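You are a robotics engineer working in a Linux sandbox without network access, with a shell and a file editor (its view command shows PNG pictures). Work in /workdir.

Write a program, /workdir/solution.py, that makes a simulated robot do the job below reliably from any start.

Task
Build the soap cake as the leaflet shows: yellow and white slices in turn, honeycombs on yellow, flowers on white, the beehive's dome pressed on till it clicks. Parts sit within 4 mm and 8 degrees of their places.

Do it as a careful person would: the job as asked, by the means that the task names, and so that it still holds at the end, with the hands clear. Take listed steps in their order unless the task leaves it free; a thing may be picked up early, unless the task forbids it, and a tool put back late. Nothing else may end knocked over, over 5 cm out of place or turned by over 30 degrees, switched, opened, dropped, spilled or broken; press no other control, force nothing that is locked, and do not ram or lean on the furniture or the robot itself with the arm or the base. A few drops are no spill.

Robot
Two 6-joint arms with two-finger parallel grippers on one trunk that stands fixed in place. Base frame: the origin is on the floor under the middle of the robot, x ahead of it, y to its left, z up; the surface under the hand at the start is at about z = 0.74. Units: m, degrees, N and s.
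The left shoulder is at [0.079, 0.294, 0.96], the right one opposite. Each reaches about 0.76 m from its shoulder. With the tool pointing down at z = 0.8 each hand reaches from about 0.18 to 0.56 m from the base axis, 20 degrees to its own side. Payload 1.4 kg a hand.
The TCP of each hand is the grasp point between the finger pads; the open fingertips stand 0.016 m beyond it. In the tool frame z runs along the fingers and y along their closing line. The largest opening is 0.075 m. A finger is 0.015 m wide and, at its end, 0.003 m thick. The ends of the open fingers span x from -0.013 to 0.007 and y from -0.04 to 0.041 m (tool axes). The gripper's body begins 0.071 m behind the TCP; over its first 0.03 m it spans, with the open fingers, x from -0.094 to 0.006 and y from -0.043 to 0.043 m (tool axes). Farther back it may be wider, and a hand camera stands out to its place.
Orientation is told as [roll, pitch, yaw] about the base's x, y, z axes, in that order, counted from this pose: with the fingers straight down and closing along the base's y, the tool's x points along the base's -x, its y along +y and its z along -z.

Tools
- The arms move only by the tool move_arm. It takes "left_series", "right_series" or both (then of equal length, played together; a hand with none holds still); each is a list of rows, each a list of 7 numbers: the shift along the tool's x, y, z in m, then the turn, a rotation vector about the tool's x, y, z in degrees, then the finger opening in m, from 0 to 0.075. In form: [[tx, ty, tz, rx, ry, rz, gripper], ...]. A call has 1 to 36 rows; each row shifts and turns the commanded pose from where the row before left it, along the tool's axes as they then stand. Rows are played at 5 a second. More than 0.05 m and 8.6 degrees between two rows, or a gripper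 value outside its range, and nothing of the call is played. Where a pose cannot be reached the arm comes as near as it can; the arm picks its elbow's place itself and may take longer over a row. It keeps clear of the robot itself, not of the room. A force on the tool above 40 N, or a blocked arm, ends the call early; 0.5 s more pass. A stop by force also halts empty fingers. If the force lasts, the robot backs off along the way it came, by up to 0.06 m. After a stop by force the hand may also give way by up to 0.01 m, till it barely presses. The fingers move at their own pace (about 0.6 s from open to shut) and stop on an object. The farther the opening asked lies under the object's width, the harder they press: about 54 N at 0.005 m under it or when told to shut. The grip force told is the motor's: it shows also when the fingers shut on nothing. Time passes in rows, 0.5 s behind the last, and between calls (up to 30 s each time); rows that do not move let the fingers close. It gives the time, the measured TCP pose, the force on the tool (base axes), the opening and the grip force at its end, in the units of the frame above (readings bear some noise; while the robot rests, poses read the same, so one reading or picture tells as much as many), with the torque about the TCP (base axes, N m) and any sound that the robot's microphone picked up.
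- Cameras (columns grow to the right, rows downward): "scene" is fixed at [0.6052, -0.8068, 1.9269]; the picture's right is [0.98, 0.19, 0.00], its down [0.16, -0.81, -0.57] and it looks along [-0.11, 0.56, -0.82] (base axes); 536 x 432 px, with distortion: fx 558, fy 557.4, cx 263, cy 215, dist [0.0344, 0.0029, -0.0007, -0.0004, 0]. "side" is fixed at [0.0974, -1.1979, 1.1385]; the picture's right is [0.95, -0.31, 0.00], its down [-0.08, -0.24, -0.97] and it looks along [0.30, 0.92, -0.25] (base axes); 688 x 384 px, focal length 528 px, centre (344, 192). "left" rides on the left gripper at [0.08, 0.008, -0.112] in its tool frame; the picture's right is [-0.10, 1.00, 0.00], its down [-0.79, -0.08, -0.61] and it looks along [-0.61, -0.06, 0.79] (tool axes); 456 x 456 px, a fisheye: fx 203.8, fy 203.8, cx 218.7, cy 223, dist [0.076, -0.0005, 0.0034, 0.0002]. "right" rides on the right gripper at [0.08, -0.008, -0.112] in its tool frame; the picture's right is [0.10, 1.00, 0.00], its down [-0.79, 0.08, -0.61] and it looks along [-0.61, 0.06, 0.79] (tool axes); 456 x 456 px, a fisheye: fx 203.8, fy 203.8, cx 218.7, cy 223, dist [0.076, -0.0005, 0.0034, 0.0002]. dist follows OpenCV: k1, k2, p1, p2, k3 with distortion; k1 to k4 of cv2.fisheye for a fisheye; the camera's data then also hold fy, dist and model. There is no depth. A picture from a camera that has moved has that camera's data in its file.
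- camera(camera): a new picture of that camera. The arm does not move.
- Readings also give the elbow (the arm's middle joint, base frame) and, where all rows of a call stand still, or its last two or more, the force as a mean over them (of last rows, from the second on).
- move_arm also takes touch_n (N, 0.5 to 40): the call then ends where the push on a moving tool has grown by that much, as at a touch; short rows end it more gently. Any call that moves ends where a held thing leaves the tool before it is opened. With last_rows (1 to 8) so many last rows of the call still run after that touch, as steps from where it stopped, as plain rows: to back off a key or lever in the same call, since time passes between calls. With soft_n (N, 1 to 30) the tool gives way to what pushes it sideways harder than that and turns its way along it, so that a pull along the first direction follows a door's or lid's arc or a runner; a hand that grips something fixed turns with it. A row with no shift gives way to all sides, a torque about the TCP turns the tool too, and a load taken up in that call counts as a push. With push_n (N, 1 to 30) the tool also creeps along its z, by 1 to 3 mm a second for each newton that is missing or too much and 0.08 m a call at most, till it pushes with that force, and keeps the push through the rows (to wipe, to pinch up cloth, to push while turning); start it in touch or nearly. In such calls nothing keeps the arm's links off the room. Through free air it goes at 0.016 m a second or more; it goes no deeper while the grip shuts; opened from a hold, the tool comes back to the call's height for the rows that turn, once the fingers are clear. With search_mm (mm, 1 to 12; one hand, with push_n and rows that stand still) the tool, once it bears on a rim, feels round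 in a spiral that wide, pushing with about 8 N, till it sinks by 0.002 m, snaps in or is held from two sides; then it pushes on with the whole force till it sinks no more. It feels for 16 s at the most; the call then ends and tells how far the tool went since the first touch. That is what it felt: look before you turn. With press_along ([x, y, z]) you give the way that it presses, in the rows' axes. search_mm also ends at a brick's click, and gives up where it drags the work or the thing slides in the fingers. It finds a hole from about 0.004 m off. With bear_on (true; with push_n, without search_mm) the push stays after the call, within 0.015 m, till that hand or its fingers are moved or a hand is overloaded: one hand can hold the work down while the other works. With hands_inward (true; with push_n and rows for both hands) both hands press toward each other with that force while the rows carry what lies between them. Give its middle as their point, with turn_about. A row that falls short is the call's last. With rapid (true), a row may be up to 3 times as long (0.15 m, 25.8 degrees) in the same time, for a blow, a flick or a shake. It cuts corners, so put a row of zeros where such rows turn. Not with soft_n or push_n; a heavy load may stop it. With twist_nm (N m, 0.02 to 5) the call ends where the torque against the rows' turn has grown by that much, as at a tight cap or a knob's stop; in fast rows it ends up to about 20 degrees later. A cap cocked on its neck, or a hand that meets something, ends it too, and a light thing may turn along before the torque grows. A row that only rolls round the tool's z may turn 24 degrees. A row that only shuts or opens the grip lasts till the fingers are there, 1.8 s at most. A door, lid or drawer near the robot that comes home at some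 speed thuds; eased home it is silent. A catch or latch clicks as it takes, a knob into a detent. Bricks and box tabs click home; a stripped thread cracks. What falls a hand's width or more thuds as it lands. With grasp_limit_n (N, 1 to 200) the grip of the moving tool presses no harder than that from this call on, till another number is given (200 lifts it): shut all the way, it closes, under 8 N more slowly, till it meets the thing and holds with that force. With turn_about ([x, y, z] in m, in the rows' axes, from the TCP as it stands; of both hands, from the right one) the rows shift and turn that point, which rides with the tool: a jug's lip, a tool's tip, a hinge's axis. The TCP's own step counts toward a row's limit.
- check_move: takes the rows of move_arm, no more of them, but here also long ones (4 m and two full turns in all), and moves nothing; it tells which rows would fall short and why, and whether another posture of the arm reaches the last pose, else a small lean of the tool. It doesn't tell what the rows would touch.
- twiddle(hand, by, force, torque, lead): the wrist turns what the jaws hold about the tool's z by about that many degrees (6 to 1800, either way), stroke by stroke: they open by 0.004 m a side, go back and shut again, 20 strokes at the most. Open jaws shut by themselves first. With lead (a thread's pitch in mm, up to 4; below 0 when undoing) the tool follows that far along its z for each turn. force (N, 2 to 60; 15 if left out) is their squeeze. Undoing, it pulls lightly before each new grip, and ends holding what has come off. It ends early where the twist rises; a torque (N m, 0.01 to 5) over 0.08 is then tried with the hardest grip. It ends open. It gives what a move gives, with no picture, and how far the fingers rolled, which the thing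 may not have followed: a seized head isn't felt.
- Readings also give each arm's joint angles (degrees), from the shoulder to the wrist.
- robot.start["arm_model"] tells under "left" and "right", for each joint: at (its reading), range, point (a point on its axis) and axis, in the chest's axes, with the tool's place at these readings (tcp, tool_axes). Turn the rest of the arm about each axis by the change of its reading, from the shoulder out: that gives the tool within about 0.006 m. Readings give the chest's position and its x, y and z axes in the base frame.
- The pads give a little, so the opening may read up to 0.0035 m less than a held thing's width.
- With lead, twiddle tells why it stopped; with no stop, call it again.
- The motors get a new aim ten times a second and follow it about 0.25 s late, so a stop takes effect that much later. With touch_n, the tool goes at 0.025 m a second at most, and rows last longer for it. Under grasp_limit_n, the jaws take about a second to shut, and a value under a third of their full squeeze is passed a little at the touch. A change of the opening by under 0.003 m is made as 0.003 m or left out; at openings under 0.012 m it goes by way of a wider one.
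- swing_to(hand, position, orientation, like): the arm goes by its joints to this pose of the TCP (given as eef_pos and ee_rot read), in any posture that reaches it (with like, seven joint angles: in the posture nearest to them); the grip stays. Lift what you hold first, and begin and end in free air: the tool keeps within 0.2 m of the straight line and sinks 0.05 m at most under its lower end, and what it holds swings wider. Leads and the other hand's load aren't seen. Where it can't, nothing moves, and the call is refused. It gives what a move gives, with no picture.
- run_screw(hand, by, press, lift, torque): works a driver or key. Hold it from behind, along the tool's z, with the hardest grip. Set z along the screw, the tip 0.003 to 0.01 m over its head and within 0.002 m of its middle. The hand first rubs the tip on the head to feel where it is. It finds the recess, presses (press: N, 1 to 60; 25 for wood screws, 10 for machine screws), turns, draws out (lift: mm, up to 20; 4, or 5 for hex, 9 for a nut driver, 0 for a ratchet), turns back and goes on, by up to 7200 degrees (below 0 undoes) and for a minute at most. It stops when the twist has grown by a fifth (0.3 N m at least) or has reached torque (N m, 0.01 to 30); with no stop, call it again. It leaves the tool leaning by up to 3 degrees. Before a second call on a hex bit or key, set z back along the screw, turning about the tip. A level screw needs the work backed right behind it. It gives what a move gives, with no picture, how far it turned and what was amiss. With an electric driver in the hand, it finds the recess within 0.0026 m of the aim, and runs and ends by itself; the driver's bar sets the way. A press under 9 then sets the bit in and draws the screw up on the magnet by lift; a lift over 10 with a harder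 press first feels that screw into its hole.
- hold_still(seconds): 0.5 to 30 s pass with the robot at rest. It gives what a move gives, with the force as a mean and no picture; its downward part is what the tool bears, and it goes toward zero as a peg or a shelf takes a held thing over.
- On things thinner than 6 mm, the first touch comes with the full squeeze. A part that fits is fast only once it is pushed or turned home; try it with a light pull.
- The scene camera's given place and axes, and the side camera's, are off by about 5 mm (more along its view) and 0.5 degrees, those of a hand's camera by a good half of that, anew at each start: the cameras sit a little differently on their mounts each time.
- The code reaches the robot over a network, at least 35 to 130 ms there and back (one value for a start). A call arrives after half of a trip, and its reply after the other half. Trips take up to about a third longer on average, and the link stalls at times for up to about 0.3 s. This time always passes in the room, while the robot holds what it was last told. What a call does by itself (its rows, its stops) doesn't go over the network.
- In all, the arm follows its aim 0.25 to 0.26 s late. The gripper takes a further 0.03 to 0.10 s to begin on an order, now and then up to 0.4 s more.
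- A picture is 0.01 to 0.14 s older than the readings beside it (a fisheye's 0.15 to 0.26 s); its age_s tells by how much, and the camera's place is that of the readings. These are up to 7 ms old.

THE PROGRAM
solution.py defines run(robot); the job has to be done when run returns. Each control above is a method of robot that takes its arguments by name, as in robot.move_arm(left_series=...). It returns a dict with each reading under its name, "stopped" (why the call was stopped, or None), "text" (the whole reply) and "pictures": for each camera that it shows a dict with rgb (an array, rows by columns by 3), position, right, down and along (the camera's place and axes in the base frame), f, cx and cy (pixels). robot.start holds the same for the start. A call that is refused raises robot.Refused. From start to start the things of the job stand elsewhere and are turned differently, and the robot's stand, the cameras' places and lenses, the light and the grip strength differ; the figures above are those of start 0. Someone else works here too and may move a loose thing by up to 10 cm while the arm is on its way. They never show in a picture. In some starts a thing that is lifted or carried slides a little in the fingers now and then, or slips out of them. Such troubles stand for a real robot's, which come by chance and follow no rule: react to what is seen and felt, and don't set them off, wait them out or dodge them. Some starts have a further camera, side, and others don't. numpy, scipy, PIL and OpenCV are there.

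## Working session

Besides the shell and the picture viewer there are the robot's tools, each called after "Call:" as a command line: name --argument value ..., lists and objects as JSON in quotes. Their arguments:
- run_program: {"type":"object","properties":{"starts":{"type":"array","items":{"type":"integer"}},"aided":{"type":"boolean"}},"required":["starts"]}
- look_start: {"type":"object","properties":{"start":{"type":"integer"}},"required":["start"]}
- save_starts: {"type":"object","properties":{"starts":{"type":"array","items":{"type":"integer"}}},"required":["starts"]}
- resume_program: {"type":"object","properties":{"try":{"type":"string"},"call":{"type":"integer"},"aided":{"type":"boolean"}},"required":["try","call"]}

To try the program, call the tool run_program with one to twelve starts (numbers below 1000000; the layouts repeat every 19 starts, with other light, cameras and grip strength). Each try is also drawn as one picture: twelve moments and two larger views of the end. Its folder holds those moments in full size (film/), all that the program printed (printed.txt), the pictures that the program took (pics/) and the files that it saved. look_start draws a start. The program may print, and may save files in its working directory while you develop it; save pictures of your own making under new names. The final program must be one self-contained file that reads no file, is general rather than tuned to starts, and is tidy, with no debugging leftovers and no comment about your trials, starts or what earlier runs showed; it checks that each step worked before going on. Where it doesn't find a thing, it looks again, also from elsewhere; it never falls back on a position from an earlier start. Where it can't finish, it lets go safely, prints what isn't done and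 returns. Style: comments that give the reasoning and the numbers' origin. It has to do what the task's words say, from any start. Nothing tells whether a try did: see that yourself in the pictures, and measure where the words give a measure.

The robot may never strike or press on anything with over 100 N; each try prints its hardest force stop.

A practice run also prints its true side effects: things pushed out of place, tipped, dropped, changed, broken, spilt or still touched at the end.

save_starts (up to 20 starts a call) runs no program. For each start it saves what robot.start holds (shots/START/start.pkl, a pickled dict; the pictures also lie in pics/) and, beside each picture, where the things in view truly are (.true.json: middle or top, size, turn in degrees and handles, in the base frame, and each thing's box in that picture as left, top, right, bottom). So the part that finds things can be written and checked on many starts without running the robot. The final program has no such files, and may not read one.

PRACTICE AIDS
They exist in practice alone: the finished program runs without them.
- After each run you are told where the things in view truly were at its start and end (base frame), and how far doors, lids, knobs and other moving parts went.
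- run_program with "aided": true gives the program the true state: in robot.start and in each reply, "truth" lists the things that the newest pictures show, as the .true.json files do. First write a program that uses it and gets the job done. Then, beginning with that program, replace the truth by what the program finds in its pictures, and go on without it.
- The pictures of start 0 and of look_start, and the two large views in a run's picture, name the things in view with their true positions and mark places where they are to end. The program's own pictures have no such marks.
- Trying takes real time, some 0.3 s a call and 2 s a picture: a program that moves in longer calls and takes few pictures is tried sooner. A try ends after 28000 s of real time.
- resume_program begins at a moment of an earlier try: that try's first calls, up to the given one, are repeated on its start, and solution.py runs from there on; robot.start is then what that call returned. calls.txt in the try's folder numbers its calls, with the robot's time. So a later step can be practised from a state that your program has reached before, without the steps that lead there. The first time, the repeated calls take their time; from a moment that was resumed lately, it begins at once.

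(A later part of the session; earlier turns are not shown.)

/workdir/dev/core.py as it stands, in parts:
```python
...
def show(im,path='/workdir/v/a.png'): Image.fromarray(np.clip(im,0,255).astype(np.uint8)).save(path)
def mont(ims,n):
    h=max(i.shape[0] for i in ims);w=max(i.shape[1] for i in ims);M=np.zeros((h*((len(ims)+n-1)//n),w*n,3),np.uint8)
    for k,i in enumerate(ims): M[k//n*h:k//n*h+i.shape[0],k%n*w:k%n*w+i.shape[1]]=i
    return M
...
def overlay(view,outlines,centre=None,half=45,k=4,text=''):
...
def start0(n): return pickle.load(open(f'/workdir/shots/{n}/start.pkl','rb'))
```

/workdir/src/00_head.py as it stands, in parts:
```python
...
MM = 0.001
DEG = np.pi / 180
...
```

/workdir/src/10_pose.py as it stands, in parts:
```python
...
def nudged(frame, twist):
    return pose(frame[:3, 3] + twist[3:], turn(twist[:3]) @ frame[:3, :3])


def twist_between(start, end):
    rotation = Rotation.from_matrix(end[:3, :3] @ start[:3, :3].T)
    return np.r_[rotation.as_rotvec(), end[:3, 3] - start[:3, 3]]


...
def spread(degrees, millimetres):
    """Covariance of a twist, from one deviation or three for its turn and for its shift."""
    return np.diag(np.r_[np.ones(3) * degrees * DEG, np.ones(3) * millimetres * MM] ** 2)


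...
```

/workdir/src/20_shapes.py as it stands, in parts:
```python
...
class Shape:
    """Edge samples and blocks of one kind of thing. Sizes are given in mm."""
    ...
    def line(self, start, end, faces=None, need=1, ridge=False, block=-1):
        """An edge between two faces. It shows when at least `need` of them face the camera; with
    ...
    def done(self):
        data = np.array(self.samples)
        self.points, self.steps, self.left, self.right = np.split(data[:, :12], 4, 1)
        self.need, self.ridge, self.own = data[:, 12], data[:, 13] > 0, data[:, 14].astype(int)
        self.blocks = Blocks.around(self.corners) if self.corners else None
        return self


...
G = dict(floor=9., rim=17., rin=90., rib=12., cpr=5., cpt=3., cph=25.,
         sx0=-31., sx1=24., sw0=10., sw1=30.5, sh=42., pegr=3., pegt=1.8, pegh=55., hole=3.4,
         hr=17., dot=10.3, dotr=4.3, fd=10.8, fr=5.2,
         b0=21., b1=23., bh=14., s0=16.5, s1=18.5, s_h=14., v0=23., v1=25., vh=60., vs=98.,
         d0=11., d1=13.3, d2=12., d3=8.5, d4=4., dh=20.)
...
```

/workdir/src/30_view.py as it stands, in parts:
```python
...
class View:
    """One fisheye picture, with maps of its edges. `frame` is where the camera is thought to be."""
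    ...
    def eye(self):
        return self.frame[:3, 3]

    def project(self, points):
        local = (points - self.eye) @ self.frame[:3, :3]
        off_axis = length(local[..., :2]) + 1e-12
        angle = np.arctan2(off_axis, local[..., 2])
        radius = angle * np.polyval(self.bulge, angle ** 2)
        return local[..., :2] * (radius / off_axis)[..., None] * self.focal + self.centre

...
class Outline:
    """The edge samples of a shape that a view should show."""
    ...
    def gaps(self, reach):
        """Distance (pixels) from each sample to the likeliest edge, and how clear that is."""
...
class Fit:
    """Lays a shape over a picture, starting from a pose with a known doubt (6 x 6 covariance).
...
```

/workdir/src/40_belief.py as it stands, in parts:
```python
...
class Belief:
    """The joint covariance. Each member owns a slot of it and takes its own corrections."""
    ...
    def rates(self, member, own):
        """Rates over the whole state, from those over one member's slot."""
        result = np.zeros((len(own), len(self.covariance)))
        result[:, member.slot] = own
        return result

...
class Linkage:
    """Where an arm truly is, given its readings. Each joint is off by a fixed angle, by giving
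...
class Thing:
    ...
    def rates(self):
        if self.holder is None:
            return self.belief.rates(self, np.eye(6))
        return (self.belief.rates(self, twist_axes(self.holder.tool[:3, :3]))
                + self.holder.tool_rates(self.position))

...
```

Call:
run_program --starts '[1,8]' --aided true

```text
start 1: the program ran to its end; ended at 46 s after 28 calls; force stops 0; side effects: none; picture: runs/009_start1/film.png
truly, at the start (base frame, m): cake plate middle [0.49, 0.255, 0.752], turned -90.0 degrees; soap honeycomb middle [0.215, 0.196, 0.747], turned 21.0 degrees; goat milk soap slice middle [0.311, 0.18, 0.767], turned -173.0 degrees; soap flower middle [0.613, -0.209, 0.747], turned -75.0 degrees; turmeric soap slice middle [0.351, 0.643, 0.77], turned -95.0 degrees; turmeric soap slice middle [0.498, 0.656, 0.773], turned 40.0 degrees; soap honeycomb middle [0.405, 0.087, 0.753], turned 94.0 degrees; goat milk soap slice middle [0.476, 0.437, 0.773], turned -56.0 degrees; goat milk soap slice middle [0.638, 0.654, 0.771], turned -109.0 degrees; turmeric soap slice middle [0.5, 0.523, 0.773], turned 179.0 degrees; soap honeycomb middle [0.645, 0.296, 0.747], turned 29.0 degrees; goat milk soap slice middle [0.311, 0.372, 0.767], turned 20.0 degrees; soap flower middle [0.42, 0.027, 0.753], turned -167.0 degrees; soap flower middle [0.485, -0.037, 0.753], turned -95.0 degrees; turmeric soap slice middle [0.709, 0.567, 0.767], turned -87.0 degrees; soap honeycomb middle [0.234, 0.073, 0.747], turned 153.0 degrees
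truly, at the end (base frame, m): cake plate middle [0.49, 0.255, 0.752], turned -90.0 degrees; soap honeycomb middle [0.215, 0.196, 0.747], turned 21.0 degrees; goat milk soap slice middle [0.311, 0.18, 0.767], turned -173.0 degrees; soap flower middle [0.613, -0.209, 0.747], turned -75.0 degrees; turmeric soap slice middle [0.351, 0.643, 0.77], turned -95.0 degrees; turmeric soap slice middle [0.498, 0.656, 0.773], turned 40.0 degrees; soap honeycomb middle [0.405, 0.087, 0.753], turned 94.0 degrees; goat milk soap slice middle [0.476, 0.437, 0.773], turned -56.0 degrees; goat milk soap slice middle [0.638, 0.654, 0.771], turned -109.0 degrees; turmeric soap slice middle [0.5, 0.523, 0.773], turned 179.0 degrees; soap honeycomb middle [0.645, 0.296, 0.747], turned 29.0 degrees; goat milk soap slice middle [0.311, 0.372, 0.767], turned 20.0 degrees; soap flower middle [0.42, 0.027, 0.753], turned -167.0 degrees; soap flower middle [0.485, -0.037, 0.753], turned -95.0 degrees; turmeric soap slice middle [0.709, 0.567, 0.767], turned -87.0 degrees; soap honeycomb middle [0.234, 0.073, 0.747], turned 153.0 degrees
skip right 0.58 -0.1
real 37 cpu 2 calls 29

start 8: the program ran to its end; ended at 47 s after 30 calls; force stops 0; side effects: none; picture: runs/009_start8/film.png
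truly, at the start (base frame, m): cake plate middle [0.49, -0.095, 0.752], turned -90.0 degrees; soap honeycomb middle [0.67, -0.332, 0.747], turned -25.0 degrees; goat milk soap slice middle [0.283, 0.163, 0.767], turned 148.0 degrees; soap flower middle [0.267, -0.476, 0.747], turned -164.0 degrees; turmeric soap slice middle [0.505, 0.252, 0.773], turned -173.0 degrees; turmeric soap slice middle [0.399, 0.27, 0.773], turned -58.0 degrees; soap honeycomb middle [0.417, -0.29, 0.753], turned -90.0 degrees; goat milk soap slice middle [0.514, 0.069, 0.773], turned 175.0 degrees; goat milk soap slice middle [0.572, 0.36, 0.767], turned -28.0 degrees; turmeric soap slice middle [0.514, 0.16, 0.773], turned 180.0 degrees; soap honeycomb middle [0.317, -0.358, 0.747], turned 103.0 degrees; goat milk soap slice middle [0.461, 0.375, 0.767], turned -28.0 degrees; soap flower middle [0.245, -0.25, 0.747], turned 114.0 degrees; soap flower middle [0.485, -0.387, 0.753], turned -95.0 degrees; turmeric soap slice middle [0.653, 0.229, 0.771], turned 95.0 degrees; soap honeycomb middle [0.545, -0.592, 0.747], turned 3.0 degrees
truly, at the end (base frame, m): cake plate middle [0.49, -0.095, 0.752], turned -90.0 degrees; soap honeycomb middle [0.67, -0.332, 0.747], turned -25.0 degrees; goat milk soap slice middle [0.283, 0.163, 0.767], turned 148.0 degrees; soap flower middle [0.267, -0.476, 0.747], turned -164.0 degrees; turmeric soap slice middle [0.505, 0.252, 0.773], turned -173.0 degrees; turmeric soap slice middle [0.399, 0.27, 0.773], turned -58.0 degrees; soap honeycomb middle [0.417, -0.29, 0.753], turned -90.0 degrees; goat milk soap slice middle [0.514, 0.069, 0.773], turned 175.0 degrees; goat milk soap slice middle [0.572, 0.36, 0.767], turned -28.0 degrees; turmeric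 soap slice middle [0.514, 0.16, 0.773], turned 180.0 degrees; soap honeycomb middle [0.317, -0.358, 0.747], turned 103.0 degrees; goat milk soap slice middle [0.461, 0.375, 0.767], turned -28.0 degrees; soap flower middle [0.245, -0.25, 0.747], turned 114.0 degrees; soap flower middle [0.485, -0.387, 0.753], turned -95.0 degrees; turmeric soap slice middle [0.653, 0.229, 0.771], turned 95.0 degrees; soap honeycomb middle [0.545, -0.592, 0.747], turned 3.0 degrees
real 37 cpu 2 calls 31
```

```bash
cd /workdir/dev; cat >> core.py <<'E'
def load(run): return pickle.load(open(glob.glob(f'/workdir/runs/{run}*/log.pkl')[0],'rb'))
def pics(log): return [(kw['camera'],r['pictures'][kw['camera']]) for n,kw,r in log if n=='camera']
E
python -c "
from core import *
show(mont([p['rgb'][:290] for s,p in pics(load('009_start8'))],4))"
```

```text
(no output)
```

View /workdir/v/a.png

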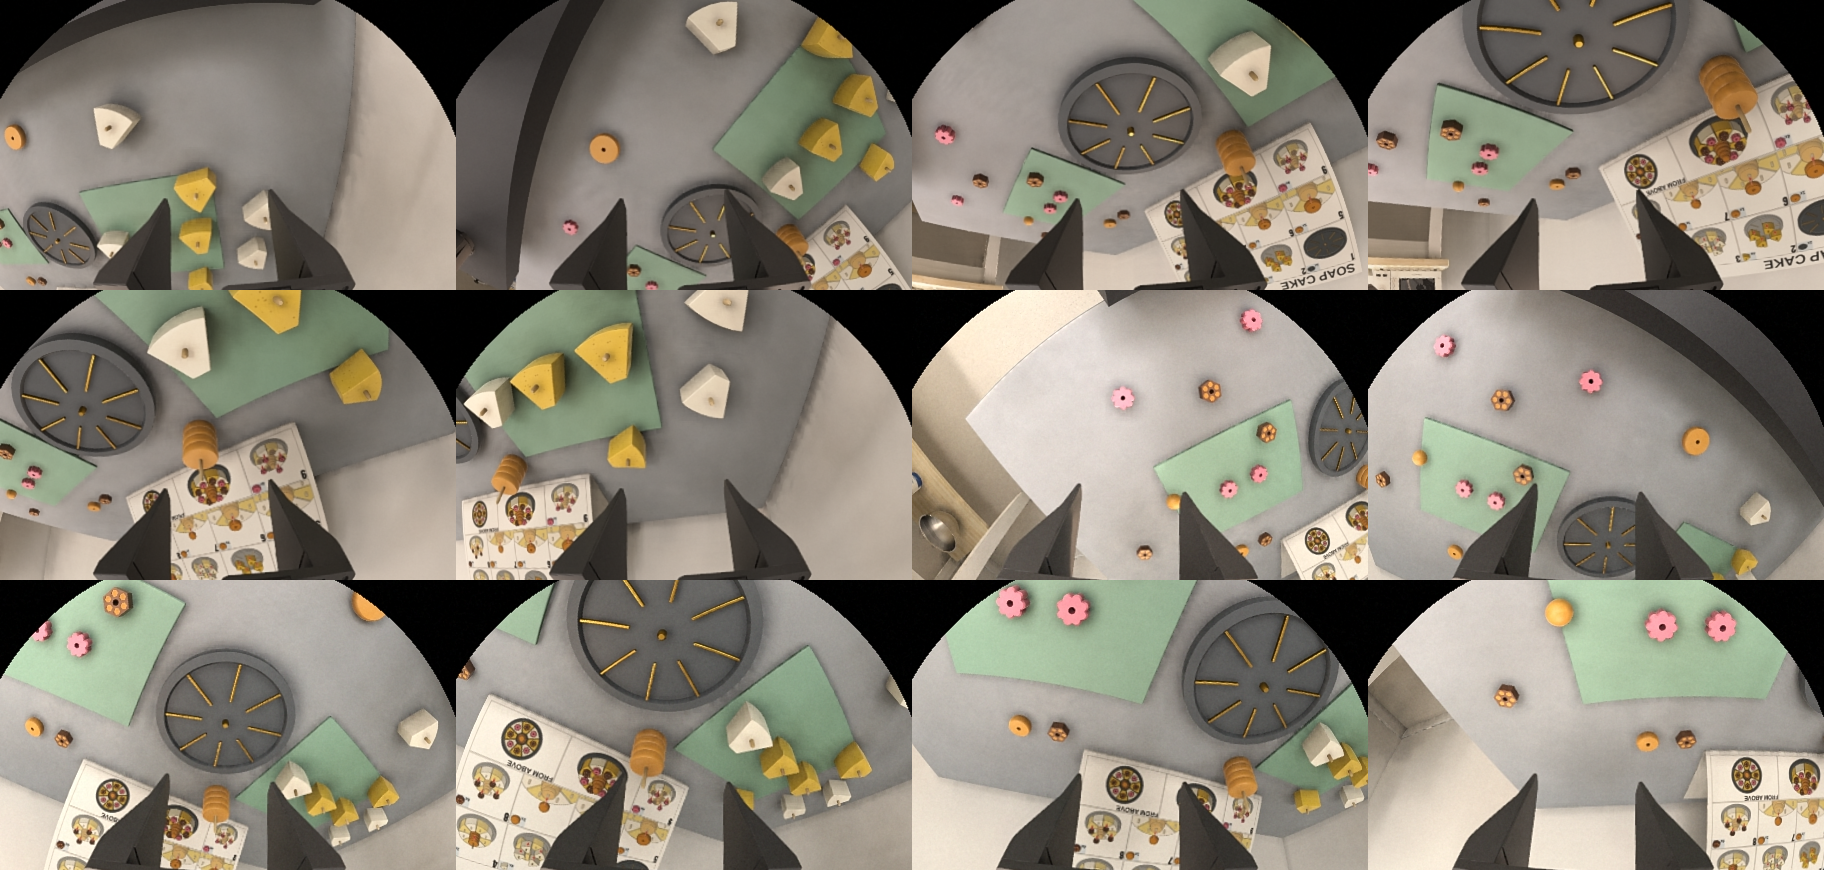

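Call:
run_program --starts '[0,2,3,4,6,10,12,14,16,17]' --aided true

```text
start 0: the program ran to its end; ended at 46 s after 30 calls; force stops 0; side effects: none; picture: runs/010_start0/film.png
truly, at the start (base frame, m): cake plate middle [0.49, 0.055, 0.752], turned -90.0 degrees; soap honeycomb middle [0.369, -0.378, 0.747], turned 26.0 degrees; goat milk soap slice middle [0.425, 0.302, 0.773], turned 138.0 degrees; soap flower middle [0.2, 0.022, 0.747], turned 180.0 degrees; turmeric soap slice middle [0.625, 0.317, 0.773], turned 94.0 degrees; turmeric soap slice middle [0.295, 0.207, 0.767], turned -101.0 degrees; soap honeycomb middle [0.5, -0.304, 0.753], turned -151.0 degrees; goat milk soap slice middle [0.648, 0.105, 0.767], turned 174.0 degrees; goat milk soap slice middle [0.551, 0.428, 0.773], turned 71.0 degrees; turmeric soap slice middle [0.514, 0.31, 0.773], turned 180.0 degrees; soap honeycomb middle [0.528, 0.193, 0.753], turned 134.0 degrees; goat milk soap slice middle [0.486, 0.526, 0.767], turned -73.0 degrees; soap flower middle [0.407, -0.125, 0.753], turned -24.0 degrees; soap flower middle [0.48, -0.235, 0.753], turned -96.0 degrees; turmeric soap slice middle [0.755, 0.43, 0.767], turned -114.0 degrees; soap honeycomb middle [0.583, -0.192, 0.753], turned 177.0 degrees
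truly, at the end (base frame, m): cake plate middle [0.49, 0.055, 0.752], turned -90.0 degrees; soap honeycomb middle [0.369, -0.378, 0.747], turned 26.0 degrees; goat milk soap slice middle [0.425, 0.302, 0.773], turned 138.0 degrees; soap flower middle [0.2, 0.022, 0.747], turned 180.0 degrees; turmeric soap slice middle [0.625, 0.317, 0.773], turned 94.0 degrees; turmeric soap slice middle [0.295, 0.207, 0.767], turned -101.0 degrees; soap honeycomb middle [0.5, -0.304, 0.753], turned -151.0 degrees; goat milk soap slice middle [0.648, 0.105, 0.767], turned 174.0 degrees; goat milk soap slice middle [0.551, 0.428, 0.773], turned 71.0 degrees; turmeric soap slice middle [0.514, 0.31, 0.773], turned 180.0 degrees; soap honeycomb middle [0.528, 0.193, 0.753], turned 134.0 degrees; goat milk soap slice middle [0.486, 0.526, 0.767], turned -73.0 degrees; soap flower middle [0.407, -0.125, 0.753], turned -24.0 degrees; soap flower middle [0.48, -0.235, 0.753], turned -96.0 degrees; turmeric soap slice middle [0.755, 0.43, 0.767], turned -114.0 degrees; soap honeycomb middle [0.583, -0.192, 0.753], turned 177.0 degrees
real 39 cpu 2 calls 31

start 2: the program ran to its end; ended at 46 s after 30 calls; force stops 0; side effects: none; picture: runs/010_start2/film.png
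truly, at the start (base frame, m): cake plate middle [0.49, -0.045, 0.752], turned -90.0 degrees; soap honeycomb middle [0.594, -0.258, 0.751], turned 167.0 degrees; goat milk soap slice middle [0.421, 0.12, 0.773], turned 0.0 degrees; soap flower middle [0.625, -0.318, 0.747], turned 160.0 degrees; turmeric soap slice middle [0.388, 0.286, 0.773], turned -15.0 degrees; turmeric soap slice middle [0.307, 0.162, 0.767], turned -113.0 degrees; soap honeycomb middle [0.496, -0.481, 0.747], turned 102.0 degrees; goat milk soap slice middle [0.508, 0.113, 0.773], turned -38.0 degrees; goat milk soap slice middle [0.664, 0.436, 0.767], turned -109.0 degrees; turmeric soap slice middle [0.514, 0.21, 0.773], turned 180.0 degrees; soap honeycomb middle [0.669, -0.115, 0.747], turned -45.0 degrees; goat milk soap slice middle [0.514, 0.364, 0.771], turned 61.0 degrees; soap flower middle [0.282, -0.025, 0.747], turned -21.0 degrees; soap flower middle [0.485, -0.337, 0.753], turned -95.0 degrees; turmeric soap slice middle [0.654, 0.218, 0.771], turned -64.0 degrees; soap honeycomb middle [0.403, -0.388, 0.753], turned -95.0 degrees
truly, at the end (base frame, m): cake plate middle [0.49, -0.045, 0.752], turned -90.0 degrees; soap honeycomb middle [0.594, -0.258, 0.751], turned 167.0 degrees; goat milk soap slice middle [0.421, 0.12, 0.773], turned 0.0 degrees; soap flower middle [0.625, -0.318, 0.747], turned 160.0 degrees; turmeric soap slice middle [0.388, 0.286, 0.773], turned -15.0 degrees; turmeric soap slice middle [0.307, 0.162, 0.767], turned -113.0 degrees; soap honeycomb middle [0.496, -0.481, 0.747], turned 102.0 degrees; goat milk soap slice middle [0.508, 0.113, 0.773], turned -38.0 degrees; goat milk soap slice middle [0.664, 0.436, 0.767], turned -109.0 degrees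; turmeric soap slice middle [0.514, 0.21, 0.773], turned 180.0 degrees; soap honeycomb middle [0.669, -0.115, 0.747], turned -45.0 degrees; goat milk soap slice middle [0.514, 0.364, 0.771], turned 61.0 degrees; soap flower middle [0.282, -0.025, 0.747], turned -21.0 degrees; soap flower middle [0.485, -0.337, 0.753], turned -95.0 degrees; turmeric soap slice middle [0.654, 0.218, 0.771], turned -64.0 degrees; soap honeycomb middle [0.403, -0.388, 0.753], turned -95.0 degrees
real 40 cpu 2 calls 31

start 3: the program ran to its end; ended at 43 s after 30 calls; force stops 0; side effects: none; picture: runs/010_start3/film.png
truly, at the start (base frame, m): cake plate middle [0.49, 0.055, 0.752], turned -90.0 degrees; soap honeycomb middle [0.721, -0.246, 0.747], turned 97.0 degrees; goat milk soap slice middle [0.421, 0.22, 0.773], turned 0.0 degrees; soap flower middle [0.58, -0.266, 0.753], turned 83.0 degrees; turmeric soap slice middle [0.505, 0.392, 0.773], turned -60.0 degrees; turmeric soap slice middle [0.307, 0.209, 0.767], turned 22.0 degrees; soap honeycomb middle [0.332, -0.076, 0.747], turned -96.0 degrees; goat milk soap slice middle [0.385, 0.302, 0.773], turned -3.0 degrees; goat milk soap slice middle [0.623, 0.449, 0.772], turned -123.0 degrees; turmeric soap slice middle [0.514, 0.31, 0.773], turned 180.0 degrees; soap honeycomb middle [0.426, -0.227, 0.753], turned -41.0 degrees; goat milk soap slice middle [0.409, 0.522, 0.767], turned -114.0 degrees; soap flower middle [0.392, -0.305, 0.753], turned 44.0 degrees; soap flower middle [0.485, -0.237, 0.753], turned -95.0 degrees; turmeric soap slice middle [0.515, 0.213, 0.773], turned 76.0 degrees; soap honeycomb middle [0.623, -0.135, 0.747], turned 57.0 degrees
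truly, at the end (base frame, m): cake plate middle [0.49, 0.055, 0.752], turned -90.0 degrees; soap honeycomb middle [0.721, -0.246, 0.747], turned 97.0 degrees; goat milk soap slice middle [0.421, 0.22, 0.773], turned 0.0 degrees; soap flower middle [0.58, -0.266, 0.753], turned 83.0 degrees; turmeric soap slice middle [0.505, 0.392, 0.773], turned -60.0 degrees; turmeric soap slice middle [0.307, 0.209, 0.767], turned 22.0 degrees; soap honeycomb middle [0.332, -0.076, 0.747], turned -96.0 degrees; goat milk soap slice middle [0.385, 0.302, 0.773], turned -3.0 degrees; goat milk soap slice middle [0.623, 0.449, 0.772], turned -123.0 degrees; turmeric soap slice middle [0.514, 0.31, 0.773], turned 180.0 degrees; soap honeycomb middle [0.426, -0.227, 0.753], turned -41.0 degrees; goat milk soap slice middle [0.409, 0.522, 0.767], turned -114.0 degrees; soap flower middle [0.392, -0.305, 0.753], turned 44.0 degrees; soap flower middle [0.485, -0.237, 0.753], turned -95.0 degrees; turmeric soap slice middle [0.515, 0.213, 0.773], turned 76.0 degrees; soap honeycomb middle [0.623, -0.135, 0.747], turned 57.0 degrees
real 36 cpu 2 calls 31

start 4: the program ran to its end; ended at 46 s after 30 calls; force stops 0; side effects: none; picture: runs/010_start4/film.png
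truly, at the start (base frame, m): cake plate middle [0.508, -0.049, 0.752], turned -90.0 degrees; soap honeycomb middle [0.39, -0.239, 0.753], turned -40.0 degrees; goat milk soap slice middle [0.406, 0.13, 0.773], turned -178.0 degrees; soap flower middle [0.711, -0.335, 0.747], turned -77.0 degrees; turmeric soap slice middle [0.678, 0.396, 0.767], turned -106.0 degrees; turmeric soap slice middle [0.288, 0.135, 0.767], turned 53.0 degrees; soap honeycomb middle [0.662, -0.146, 0.747], turned -11.0 degrees; goat milk soap slice middle [0.36, 0.337, 0.771], turned 15.0 degrees; goat milk soap slice middle [0.482, 0.288, 0.773], turned 3.0 degrees; turmeric soap slice middle [0.514, 0.21, 0.773], turned 180.0 degrees; soap honeycomb middle [0.628, -0.235, 0.747], turned 27.0 degrees; goat milk soap slice middle [0.759, 0.232, 0.767], turned 59.0 degrees; soap flower middle [0.322, -0.287, 0.747], turned 151.0 degrees; soap flower middle [0.485, -0.337, 0.753], turned -95.0 degrees; turmeric soap slice middle [0.392, 0.244, 0.773], turned -161.0 degrees; soap honeycomb middle [0.54, -0.349, 0.753], turned -10.0 degrees
truly, at the end (base frame, m): cake plate middle [0.508, -0.049, 0.752], turned -90.0 degrees; soap honeycomb middle [0.39, -0.239, 0.753], turned -40.0 degrees; goat milk soap slice middle [0.406, 0.13, 0.773], turned -178.0 degrees; soap flower middle [0.711, -0.335, 0.747], turned -77.0 degrees; turmeric soap slice middle [0.678, 0.396, 0.767], turned -106.0 degrees; turmeric soap slice middle [0.288, 0.135, 0.767], turned 53.0 degrees; soap honeycomb middle [0.662, -0.146, 0.747], turned -11.0 degrees; goat milk soap slice middle [0.36, 0.337, 0.771], turned 15.0 degrees; goat milk soap slice middle [0.482, 0.288, 0.773], turned 3.0 degrees; turmeric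 soap slice middle [0.514, 0.21, 0.773], turned 180.0 degrees; soap honeycomb middle [0.628, -0.235, 0.747], turned 27.0 degrees; goat milk soap slice middle [0.759, 0.232, 0.767], turned 59.0 degrees; soap flower middle [0.322, -0.287, 0.747], turned 151.0 degrees; soap flower middle [0.485, -0.337, 0.753], turned -95.0 degrees; turmeric soap slice middle [0.392, 0.244, 0.773], turned -161.0 degrees; soap honeycomb middle [0.54, -0.349, 0.753], turned -10.0 degrees
real 40 cpu 2 calls 31

start 6: the program ran to its end; ended at 44 s after 30 calls; force stops 0; side effects: none; picture: runs/010_start6/film.png
truly, at the start (base frame, m): cake plate middle [0.472, -0.041, 0.752], turned -92.0 degrees; soap honeycomb middle [0.478, -0.487, 0.747], turned 75.0 degrees; goat milk soap slice middle [0.421, 0.12, 0.773], turned 0.0 degrees; soap flower middle [0.648, -0.145, 0.747], turned 123.0 degrees; turmeric soap slice middle [0.403, 0.331, 0.773], turned 90.0 degrees; turmeric soap slice middle [0.37, 0.209, 0.772], turned -158.0 degrees; soap honeycomb middle [0.729, -0.419, 0.747], turned 103.0 degrees; goat milk soap slice middle [0.64, 0.014, 0.767], turned -90.0 degrees; goat milk soap slice middle [0.489, 0.349, 0.772], turned -38.0 degrees; turmeric soap slice middle [0.514, 0.21, 0.773], turned 180.0 degrees; soap honeycomb middle [0.55, -0.369, 0.753], turned -28.0 degrees; goat milk soap slice middle [0.622, 0.412, 0.767], turned -50.0 degrees; soap flower middle [0.277, -0.433, 0.747], turned 10.0 degrees; soap flower middle [0.485, -0.337, 0.753], turned -95.0 degrees; turmeric soap slice middle [0.593, 0.21, 0.773], turned -5.0 degrees; soap honeycomb middle [0.575, -0.312, 0.753], turned 145.0 degrees
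truly, at the end (base frame, m): cake plate middle [0.472, -0.041, 0.752], turned -92.0 degrees; soap honeycomb middle [0.478, -0.487, 0.747], turned 75.0 degrees; goat milk soap slice middle [0.421, 0.12, 0.773], turned 0.0 degrees; soap flower middle [0.648, -0.145, 0.747], turned 123.0 degrees; turmeric soap slice middle [0.403, 0.331, 0.773], turned 90.0 degrees; turmeric soap slice middle [0.37, 0.209, 0.772], turned -158.0 degrees; soap honeycomb middle [0.729, -0.419, 0.747], turned 103.0 degrees; goat milk soap slice middle [0.64, 0.014, 0.767], turned -90.0 degrees; goat milk soap slice middle [0.489, 0.349, 0.772], turned -38.0 degrees; turmeric soap slice middle [0.514, 0.21, 0.773], turned 180.0 degrees; soap honeycomb middle [0.55, -0.369, 0.753], turned -28.0 degrees; goat milk soap slice middle [0.622, 0.412, 0.767], turned -50.0 degrees; soap flower middle [0.277, -0.433, 0.747], turned 10.0 degrees; soap flower middle [0.485, -0.337, 0.753], turned -95.0 degrees; turmeric soap slice middle [0.593, 0.21, 0.773], turned -5.0 degrees; soap honeycomb middle [0.575, -0.312, 0.753], turned 145.0 degrees
real 40 cpu 2 calls 31

start 10: the program ran to its end; ended at 43 s after 30 calls; force stops 0; side effects: none; picture: runs/010_start10/film.png
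truly, at the start (base frame, m): cake plate middle [0.49, -0.045, 0.752], turned -90.0 degrees; soap honeycomb middle [0.266, -0.154, 0.747], turned 135.0 degrees; goat milk soap slice middle [0.65, 0.035, 0.767], turned 65.0 degrees; soap flower middle [0.457, -0.199, 0.753], turned -3.0 degrees; turmeric soap slice middle [0.375, 0.424, 0.767], turned -74.0 degrees; turmeric soap slice middle [0.724, 0.308, 0.767], turned -102.0 degrees; soap honeycomb middle [0.651, -0.167, 0.747], turned -151.0 degrees; goat milk soap slice middle [0.361, 0.131, 0.771], turned -139.0 degrees; goat milk soap slice middle [0.593, 0.3, 0.773], turned 0.0 degrees; turmeric soap slice middle [0.514, 0.21, 0.773], turned 180.0 degrees; soap honeycomb middle [0.405, -0.288, 0.753], turned -16.0 degrees; goat milk soap slice middle [0.495, 0.358, 0.771], turned 177.0 degrees; soap flower middle [0.522, -0.5, 0.747], turned -124.0 degrees; soap flower middle [0.492, -0.332, 0.753], turned -97.0 degrees; turmeric soap slice middle [0.65, 0.168, 0.772], turned 65.0 degrees; soap honeycomb middle [0.667, -0.337, 0.747], turned 145.0 degrees
truly, at the end (base frame, m): cake plate middle [0.49, -0.045, 0.752], turned -90.0 degrees; soap honeycomb middle [0.266, -0.154, 0.747], turned 135.0 degrees; goat milk soap slice middle [0.65, 0.035, 0.767], turned 65.0 degrees; soap flower middle [0.457, -0.199, 0.753], turned -3.0 degrees; turmeric soap slice middle [0.375, 0.424, 0.767], turned -74.0 degrees; turmeric soap slice middle [0.724, 0.308, 0.767], turned -102.0 degrees; soap honeycomb middle [0.651, -0.167, 0.747], turned -151.0 degrees; goat milk soap slice middle [0.361, 0.131, 0.771], turned -139.0 degrees; goat milk soap slice middle [0.593, 0.3, 0.773], turned 0.0 degrees; turmeric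 soap slice middle [0.514, 0.21, 0.773], turned 180.0 degrees; soap honeycomb middle [0.405, -0.288, 0.753], turned -16.0 degrees; goat milk soap slice middle [0.495, 0.358, 0.771], turned 177.0 degrees; soap flower middle [0.522, -0.5, 0.747], turned -124.0 degrees; soap flower middle [0.492, -0.332, 0.753], turned -97.0 degrees; turmeric soap slice middle [0.65, 0.168, 0.772], turned 65.0 degrees; soap honeycomb middle [0.667, -0.337, 0.747], turned 145.0 degrees
real 38 cpu 2 calls 31

start 12: the program ran to its end; ended at 47 s after 30 calls; force stops 0; side effects: none; picture: runs/010_start12/film.png
truly, at the start (base frame, m): cake plate middle [0.49, 0.055, 0.752], turned -90.0 degrees; soap honeycomb middle [0.242, -0.34, 0.747], turned 16.0 degrees; goat milk soap slice middle [0.444, 0.526, 0.767], turned 51.0 degrees; soap flower middle [0.553, -0.168, 0.753], turned -60.0 degrees; turmeric soap slice middle [0.318, 0.293, 0.767], turned -29.0 degrees; turmeric soap slice middle [0.682, 0.515, 0.767], turned 31.0 degrees; soap honeycomb middle [0.514, -0.402, 0.747], turned -67.0 degrees; goat milk soap slice middle [0.513, 0.22, 0.773], turned 175.0 degrees; goat milk soap slice middle [0.608, 0.343, 0.773], turned 95.0 degrees; turmeric soap slice middle [0.513, 0.31, 0.773], turned 180.0 degrees; soap honeycomb middle [0.518, -0.289, 0.753], turned 151.0 degrees; goat milk soap slice middle [0.463, 0.404, 0.773], turned 172.0 degrees; soap flower middle [0.394, -0.18, 0.753], turned -12.0 degrees; soap flower middle [0.489, -0.231, 0.753], turned -95.0 degrees; turmeric soap slice middle [0.407, 0.215, 0.773], turned -15.0 degrees; soap honeycomb middle [0.223, -0.241, 0.747], turned 35.0 degrees
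truly, at the end (base frame, m): cake plate middle [0.49, 0.055, 0.752], turned -90.0 degrees; soap honeycomb middle [0.242, -0.34, 0.747], turned 16.0 degrees; goat milk soap slice middle [0.444, 0.526, 0.767], turned 51.0 degrees; soap flower middle [0.553, -0.168, 0.753], turned -60.0 degrees; turmeric soap slice middle [0.318, 0.293, 0.767], turned -29.0 degrees; turmeric soap slice middle [0.682, 0.515, 0.767], turned 31.0 degrees; soap honeycomb middle [0.514, -0.402, 0.747], turned -67.0 degrees; goat milk soap slice middle [0.513, 0.22, 0.773], turned 175.0 degrees; goat milk soap slice middle [0.608, 0.343, 0.773], turned 95.0 degrees; turmeric soap slice middle [0.513, 0.31, 0.773], turned 180.0 degrees; soap honeycomb middle [0.518, -0.289, 0.753], turned 151.0 degrees; goat milk soap slice middle [0.463, 0.404, 0.773], turned 172.0 degrees; soap flower middle [0.394, -0.18, 0.753], turned -12.0 degrees; soap flower middle [0.489, -0.231, 0.753], turned -95.0 degrees; turmeric soap slice middle [0.407, 0.215, 0.773], turned -15.0 degrees; soap honeycomb middle [0.223, -0.241, 0.747], turned 35.0 degrees
real 39 cpu 2 calls 31

start 14: the program ran to its end; ended at 43 s after 30 calls; force stops 0; side effects: none; picture: runs/010_start14/film.png
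truly, at the start (base frame, m): cake plate middle [0.459, -0.05, 0.752], turned -90.0 degrees; soap honeycomb middle [0.657, -0.132, 0.747], turned -157.0 degrees; goat milk soap slice middle [0.286, 0.177, 0.767], turned 134.0 degrees; soap flower middle [0.639, -0.212, 0.747], turned 129.0 degrees; turmeric soap slice middle [0.366, 0.408, 0.767], turned -99.0 degrees; turmeric soap slice middle [0.41, 0.322, 0.773], turned -69.0 degrees; soap honeycomb middle [0.711, -0.389, 0.747], turned 86.0 degrees; goat milk soap slice middle [0.514, 0.119, 0.773], turned 175.0 degrees; goat milk soap slice middle [0.766, 0.344, 0.767], turned -136.0 degrees; turmeric soap slice middle [0.514, 0.21, 0.773], turned 180.0 degrees; soap honeycomb middle [0.433, -0.345, 0.753], turned -13.0 degrees; goat milk soap slice middle [0.52, 0.345, 0.773], turned 132.0 degrees; soap flower middle [0.455, -0.517, 0.747], turned -32.0 degrees; soap flower middle [0.485, -0.337, 0.753], turned -95.0 degrees; turmeric soap slice middle [0.593, 0.21, 0.773], turned -5.0 degrees; soap honeycomb middle [0.207, -0.335, 0.747], turned 136.0 degrees
truly, at the end (base frame, m): cake plate middle [0.459, -0.05, 0.752], turned -90.0 degrees; soap honeycomb middle [0.657, -0.132, 0.747], turned -157.0 degrees; goat milk soap slice middle [0.286, 0.177, 0.767], turned 134.0 degrees; soap flower middle [0.639, -0.212, 0.747], turned 129.0 degrees; turmeric soap slice middle [0.366, 0.408, 0.767], turned -99.0 degrees; turmeric soap slice middle [0.41, 0.322, 0.773], turned -69.0 degrees; soap honeycomb middle [0.711, -0.389, 0.747], turned 86.0 degrees; goat milk soap slice middle [0.514, 0.119, 0.773], turned 175.0 degrees; goat milk soap slice middle [0.766, 0.344, 0.767], turned -136.0 degrees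; turmeric soap slice middle [0.514, 0.21, 0.773], turned 180.0 degrees; soap honeycomb middle [0.433, -0.345, 0.753], turned -13.0 degrees; goat milk soap slice middle [0.52, 0.345, 0.773], turned 132.0 degrees; soap flower middle [0.455, -0.517, 0.747], turned -32.0 degrees; soap flower middle [0.485, -0.337, 0.753], turned -95.0 degrees; turmeric soap slice middle [0.593, 0.21, 0.773], turned -5.0 degrees; soap honeycomb middle [0.207, -0.335, 0.747], turned 136.0 degrees
real 38 cpu 2 calls 31

start 16: the program ran to its end; ended at 43 s after 30 calls; force stops 0; side effects: none; picture: runs/010_start16/film.png
truly, at the start (base frame, m): cake plate middle [0.491, -0.045, 0.752], turned -92.0 degrees; soap honeycomb middle [0.672, -0.294, 0.747], turned -82.0 degrees; goat milk soap slice middle [0.5, 0.128, 0.773], turned 14.0 degrees; soap flower middle [0.346, -0.107, 0.747], turned -21.0 degrees; turmeric soap slice middle [0.332, 0.228, 0.767], turned 1.0 degrees; turmeric soap slice middle [0.28, 0.141, 0.767], turned -33.0 degrees; soap honeycomb middle [0.367, -0.489, 0.747], turned -176.0 degrees; goat milk soap slice middle [0.405, 0.306, 0.773], turned -3.0 degrees; goat milk soap slice middle [0.519, 0.515, 0.767], turned -90.0 degrees; turmeric soap slice middle [0.514, 0.21, 0.773], turned 180.0 degrees; soap honeycomb middle [0.523, -0.448, 0.751], turned -21.0 degrees; goat milk soap slice middle [0.543, 0.331, 0.773], turned 46.0 degrees; soap flower middle [0.561, -0.237, 0.753], turned -134.0 degrees; soap flower middle [0.485, -0.337, 0.753], turned -95.0 degrees; turmeric soap slice middle [0.593, 0.21, 0.773], turned -5.0 degrees; soap honeycomb middle [0.577, -0.382, 0.753], turned -176.0 degrees
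truly, at the end (base frame, m): cake plate middle [0.491, -0.045, 0.752], turned -92.0 degrees; soap honeycomb middle [0.672, -0.294, 0.747], turned -82.0 degrees; goat milk soap slice middle [0.5, 0.128, 0.773], turned 14.0 degrees; soap flower middle [0.346, -0.107, 0.747], turned -21.0 degrees; turmeric soap slice middle [0.332, 0.228, 0.767], turned 1.0 degrees; turmeric soap slice middle [0.28, 0.141, 0.767], turned -33.0 degrees; soap honeycomb middle [0.367, -0.489, 0.747], turned -176.0 degrees; goat milk soap slice middle [0.405, 0.306, 0.773], turned -3.0 degrees; goat milk soap slice middle [0.519, 0.515, 0.767], turned -90.0 degrees; turmeric soap slice middle [0.514, 0.21, 0.773], turned 180.0 degrees; soap honeycomb middle [0.523, -0.448, 0.751], turned -21.0 degrees; goat milk soap slice middle [0.543, 0.331, 0.773], turned 46.0 degrees; soap flower middle [0.561, -0.237, 0.753], turned -134.0 degrees; soap flower middle [0.485, -0.337, 0.753], turned -95.0 degrees; turmeric soap slice middle [0.593, 0.21, 0.773], turned -5.0 degrees; soap honeycomb middle [0.577, -0.382, 0.753], turned -176.0 degrees
real 37 cpu 2 calls 31

start 17: the program ran to its end; ended at 48 s after 30 calls; force stops 0; side effects: none; picture: runs/010_start17/film.png
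truly, at the start (base frame, m): cake plate middle [0.49, -0.095, 0.752], turned -90.0 degrees; soap honeycomb middle [0.418, -0.532, 0.747], turned -136.0 degrees; goat milk soap slice middle [0.601, 0.164, 0.773], turned -145.0 degrees; soap flower middle [0.741, -0.35, 0.747], turned 13.0 degrees; turmeric soap slice middle [0.38, 0.247, 0.773], turned 140.0 degrees; turmeric soap slice middle [0.421, 0.16, 0.773], turned 5.0 degrees; soap honeycomb middle [0.262, -0.149, 0.747], turned -154.0 degrees; goat milk soap slice middle [0.514, 0.069, 0.773], turned 175.0 degrees; goat milk soap slice middle [0.475, 0.264, 0.773], turned 20.0 degrees; turmeric soap slice middle [0.514, 0.16, 0.773], turned 180.0 degrees; soap honeycomb middle [0.328, -0.226, 0.747], turned 51.0 degrees; goat milk soap slice middle [0.628, 0.359, 0.767], turned -27.0 degrees; soap flower middle [0.464, -0.444, 0.753], turned 48.0 degrees; soap flower middle [0.485, -0.387, 0.753], turned -95.0 degrees; turmeric soap slice middle [0.299, 0.135, 0.767], turned -11.0 degrees; soap honeycomb middle [0.305, -0.462, 0.747], turned -84.0 degrees
truly, at the end (base frame, m): cake plate middle [0.49, -0.095, 0.752], turned -90.0 degrees; soap honeycomb middle [0.418, -0.532, 0.747], turned -136.0 degrees; goat milk soap slice middle [0.601, 0.164, 0.773], turned -145.0 degrees; soap flower middle [0.741, -0.35, 0.747], turned 13.0 degrees; turmeric soap slice middle [0.38, 0.247, 0.773], turned 140.0 degrees; turmeric soap slice middle [0.421, 0.16, 0.773], turned 5.0 degrees; soap honeycomb middle [0.262, -0.149, 0.747], turned -154.0 degrees; goat milk soap slice middle [0.514, 0.069, 0.773], turned 175.0 degrees; goat milk soap slice middle [0.475, 0.264, 0.773], turned 20.0 degrees; turmeric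 soap slice middle [0.514, 0.16, 0.773], turned 180.0 degrees; soap honeycomb middle [0.328, -0.226, 0.747], turned 51.0 degrees; goat milk soap slice middle [0.628, 0.359, 0.767], turned -27.0 degrees; soap flower middle [0.464, -0.444, 0.753], turned 48.0 degrees; soap flower middle [0.485, -0.387, 0.753], turned -95.0 degrees; turmeric soap slice middle [0.299, 0.135, 0.767], turned -11.0 degrees; soap honeycomb middle [0.305, -0.462, 0.747], turned -84.0 degrees
real 38 cpu 2 calls 31
```

```bash
cd /workdir/dev; cat > t1.py <<'E'
from core import *
V=pickle.load(open('/workdir/runs/005_start5/log.pkl','rb'))
P=[(e['tag'],list(e['rep']['pictures'].values())[0]) for e in V if e['rep']['pictures']]
l=Linkage(Belief(),start0(5),'right')
ims=[]
for i,w in ((5,75),(7,30)):
    v=View(P[i][1],l.told_mount);v.rgb=(255*(v.rgb/255)**.5).astype(np.uint8)
    O=[v.project(np.array([[x,s*(w/2+t),z] for s in(1,-1) for x,t,z in L])*MM) for L in ([(6,0,16),(6,0,0),(6,0,-20),(6,0,-40),(6,0,-60),(6,0,-71)],[(-5,0,16),(-14,0,4),(-24,0,-9),(-42,0,-27),(-60,0,-45),(-97,0,-60)],[(6,3,16),(6,8,-9),(6,20,-45),(6,28,-62)])]
    im=overlay(v,O,(228,310),150,3)[:560];ims.append(im)
show(np.vstack([np.hstack(ims),mont([cv2.resize(P[i][1]['rgb'],(450,450)) for i in (10,11,12,13)],4)]))
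E
python t1.py
```

```text
(no output)
```

View /workdir/v/a.png

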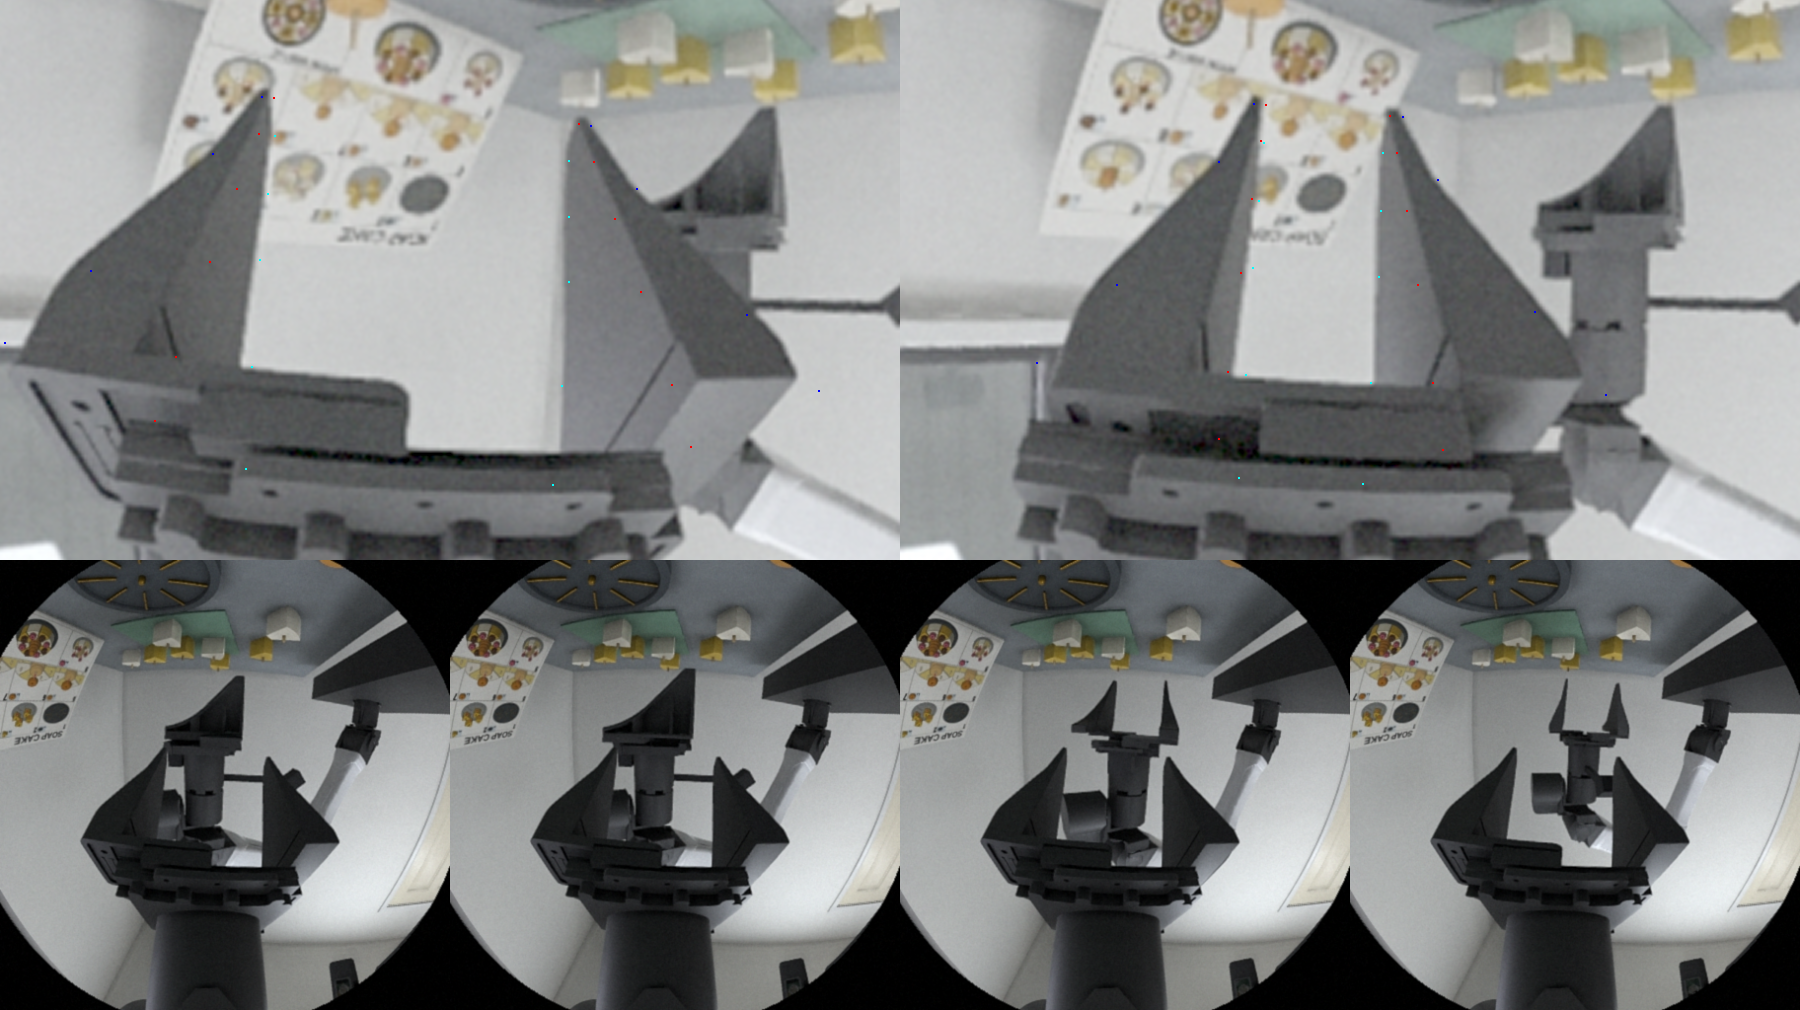

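```bash
cd /workdir/dev; cat > parfit.py <<'E'
from core import *
def parfit(build,G,sig,groups,iters=4,reach=(2,1.5,1,.8,.8,.8),verbose=True):
    """groups: list of dict(frame, doubt, prior(frame), obs=[(view,key,others)]); build(G,key)->Shape"""
    names=list(sig);G0=dict(G)
    for it in range(iters):
        cache={}
        def shapes(key):
            if key not in cache:
                S=build(G,key);D=[]
                for n in names:
                    for e in (1e-4,-1e-4):
                        S2=build({**G,n:G[n]+e},key)
                        if S2.points.shape==S.points.shape: D.append((S2.points-S.points)/e);break
                    else: D.append(S.points*0)
                cache[key]=S,np.array(D)
            return cache[key]
        A=np.diag([1/sig[n]**2 for n in names]);b=A@np.array([G0[n]-G[n] for n in names]);keep=[];sc=[]
        for g in groups:
            Hn=np.zeros((6+len(names),)*2);bn=np.zeros(6+len(names));P=np.linalg.inv(g['doubt']);Hn[:6,:6]=P;bn[:6]=P@twist_between(g['frame'],g['prior'])
            for v,key,others in g['obs']:
                S,D=shapes(key);o=Outline(v,S,g['frame'],others)
                if o.size<20: continue
                r=reach[min(it,len(reach)-1)];gaps,clear=o.gaps(r);w=o.weights*clear/(1+(gaps/(.6*r))**2)**2*o.WORTH/o.BLUR**2/np.sqrt(150*o.size)
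                R=o.rates(g['frame'][:3,3]);J=np.hstack([R,np.einsum('pnk,nk->np',D[:,o.index]@g['frame'][:3,:3].T,R[:,3:])])
                Hn+=J.T*w@J;bn+=J.T@(w*gaps);sc.append(o.weights@(clear*np.exp(-gaps**2))/o.weights.sum())
            K=np.linalg.solve(Hn[:6,:6],np.c_[Hn[:6,6:],bn[:6]]);A+=Hn[6:,6:]-Hn[6:,:6]@K[:,:-1];b+=bn[6:]-Hn[6:,:6]@K[:,-1];keep.append(K)
        d=np.linalg.solve(A,b)
        for n,x in zip(names,d): G[n]+=x
        for g,K in zip(groups,keep): g['frame']=nudged(g['frame'],K[:,-1]-K[:,:-1]@d)
        if verbose: print('score %.3f'%np.mean(sc),end='; ')
    sd=np.sqrt(np.diag(np.linalg.inv(A)))
    print({n:'%.2f(%.2f)'%(G[n],s) for n,s in zip(names,sd)})
    return G
E
cat > f1.py <<'E'
from parfit import *
ZO=[13,5,-5,-15,-25,-35,-45];ZI=[5,-10,-25,-40]
F=dict(xf=6.,zt=16.5,t0=2.,xb=-4.,**{f't{z}':t for z,t in zip(ZO,[3,4.5,7,10,14,18,22])},**{f'b{z}':t for z,t in zip(ZI,[-12,-24,-40,-55])})
def build(g,w):
    S=Shape()
    for s in (1,-1):
        P=[(g[f'b{z}'],0,z) for z in ZI[::-1]]+[(g['xb'],0,g['zt']),(g['xf'],0,g['zt']),(g['xf'],g['t0'],g['zt'])]+[(g['xf'],g[f't{z}'],z) for z in ZO]
        P=[(x,s*(w/2+t),z) for x,t,z in P]
        for a,b in zip(P,P[1:]): S.line(a,b)
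    return S.done()
groups=[]
def add(l,obs):
    f=Fit(obs[0][0],build(F,obs[0][1]),np.eye(4),spread(.4,3));groups.append(dict(frame=f.frame,prior=np.eye(4),doubt=spread(.4,2.5),obs=obs))
V=pickle.load(open('/workdir/runs/005_start5/log.pkl','rb'));P=[];W=[]
for e in V:
    if e['rep']['pictures']: P.append(list(e['rep']['pictures'].values())[0]);W.append(last[e['side']+'_width']*1000)
    else: last=e['rep']
print(W[:10])
for s,I in (('left',(0,1,2,3)),('right',(5,6,7,8))):
    l=Linkage(Belief(),start0(5),s);add(l,[(View(P[i],l.told_mount),W[i],None) for i in I])
for d in sorted(glob.glob('../runs/0[01][09]_*/log.pkl')):
    L=pickle.load(open(d,'rb'))
    for s in ('left','right'):
        l=Linkage(Belief(),L[0][2],s);add(l,[(View(p,l.told_mount),74.9,None) for p in [p for k,p in pics(L) if k==s][2:4]])
parfit(build,F,{k:(.5 if k=='xf' else 3) for k in F},groups,7,(2,2,1.5,1,.8))
T=np.array([twist_between(np.eye(4),g['frame']) for g in groups]);T=T/([DEG]*3+[MM]*3)
for k in (0,1): print(T[k::2].mean(0),T[k::2].std(0))
show(mont([overlay(v,[Outline(v,build(F,w),g['frame'])],(228,250),100,3)[:400] for g,i in ((groups[1],0),(groups[1],2),(groups[0],3),(groups[4],0),(groups[7],0),(groups[10],1)) for v,w,_ in [g['obs'][i]]],3))
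E
python f1.py
```

```text
[74.89999999999999, 50.2, 30.0, 14.8, 0.0, 74.89999999999999, 50.2, 30.0, 14.8, 0.0]
score 0.633; score 0.773; score 0.829; score 0.845; score 0.845; score 0.845; score 0.845; {'xf': '6.22(0.34)', 'zt': '14.88(0.32)', 't0': '2.78(0.22)', 'xb': '-4.41(0.44)', 't13': '2.72(0.12)', 't5': '4.21(0.09)', 't-5': '5.80(0.09)', 't-15': '8.22(0.14)', 't-25': '12.52(0.16)', 't-35': '16.65(0.16)', 't-45': '20.80(0.17)', 'b5': '-14.36(0.45)', 'b-10': '-24.58(0.41)', 'b-25': '-34.38(0.43)', 'b-40': '-45.31(0.47)'}
[-0.07 -0.09 -0.09  0.97 -0.38 -0.36] [0.11 0.11 0.08 2.44 2.34 2.44]
[ 0.16 -0.03  0.15  0.1  -0.85  0.67] [0.19 0.13 0.11 2.51 2.13 3.16]
```

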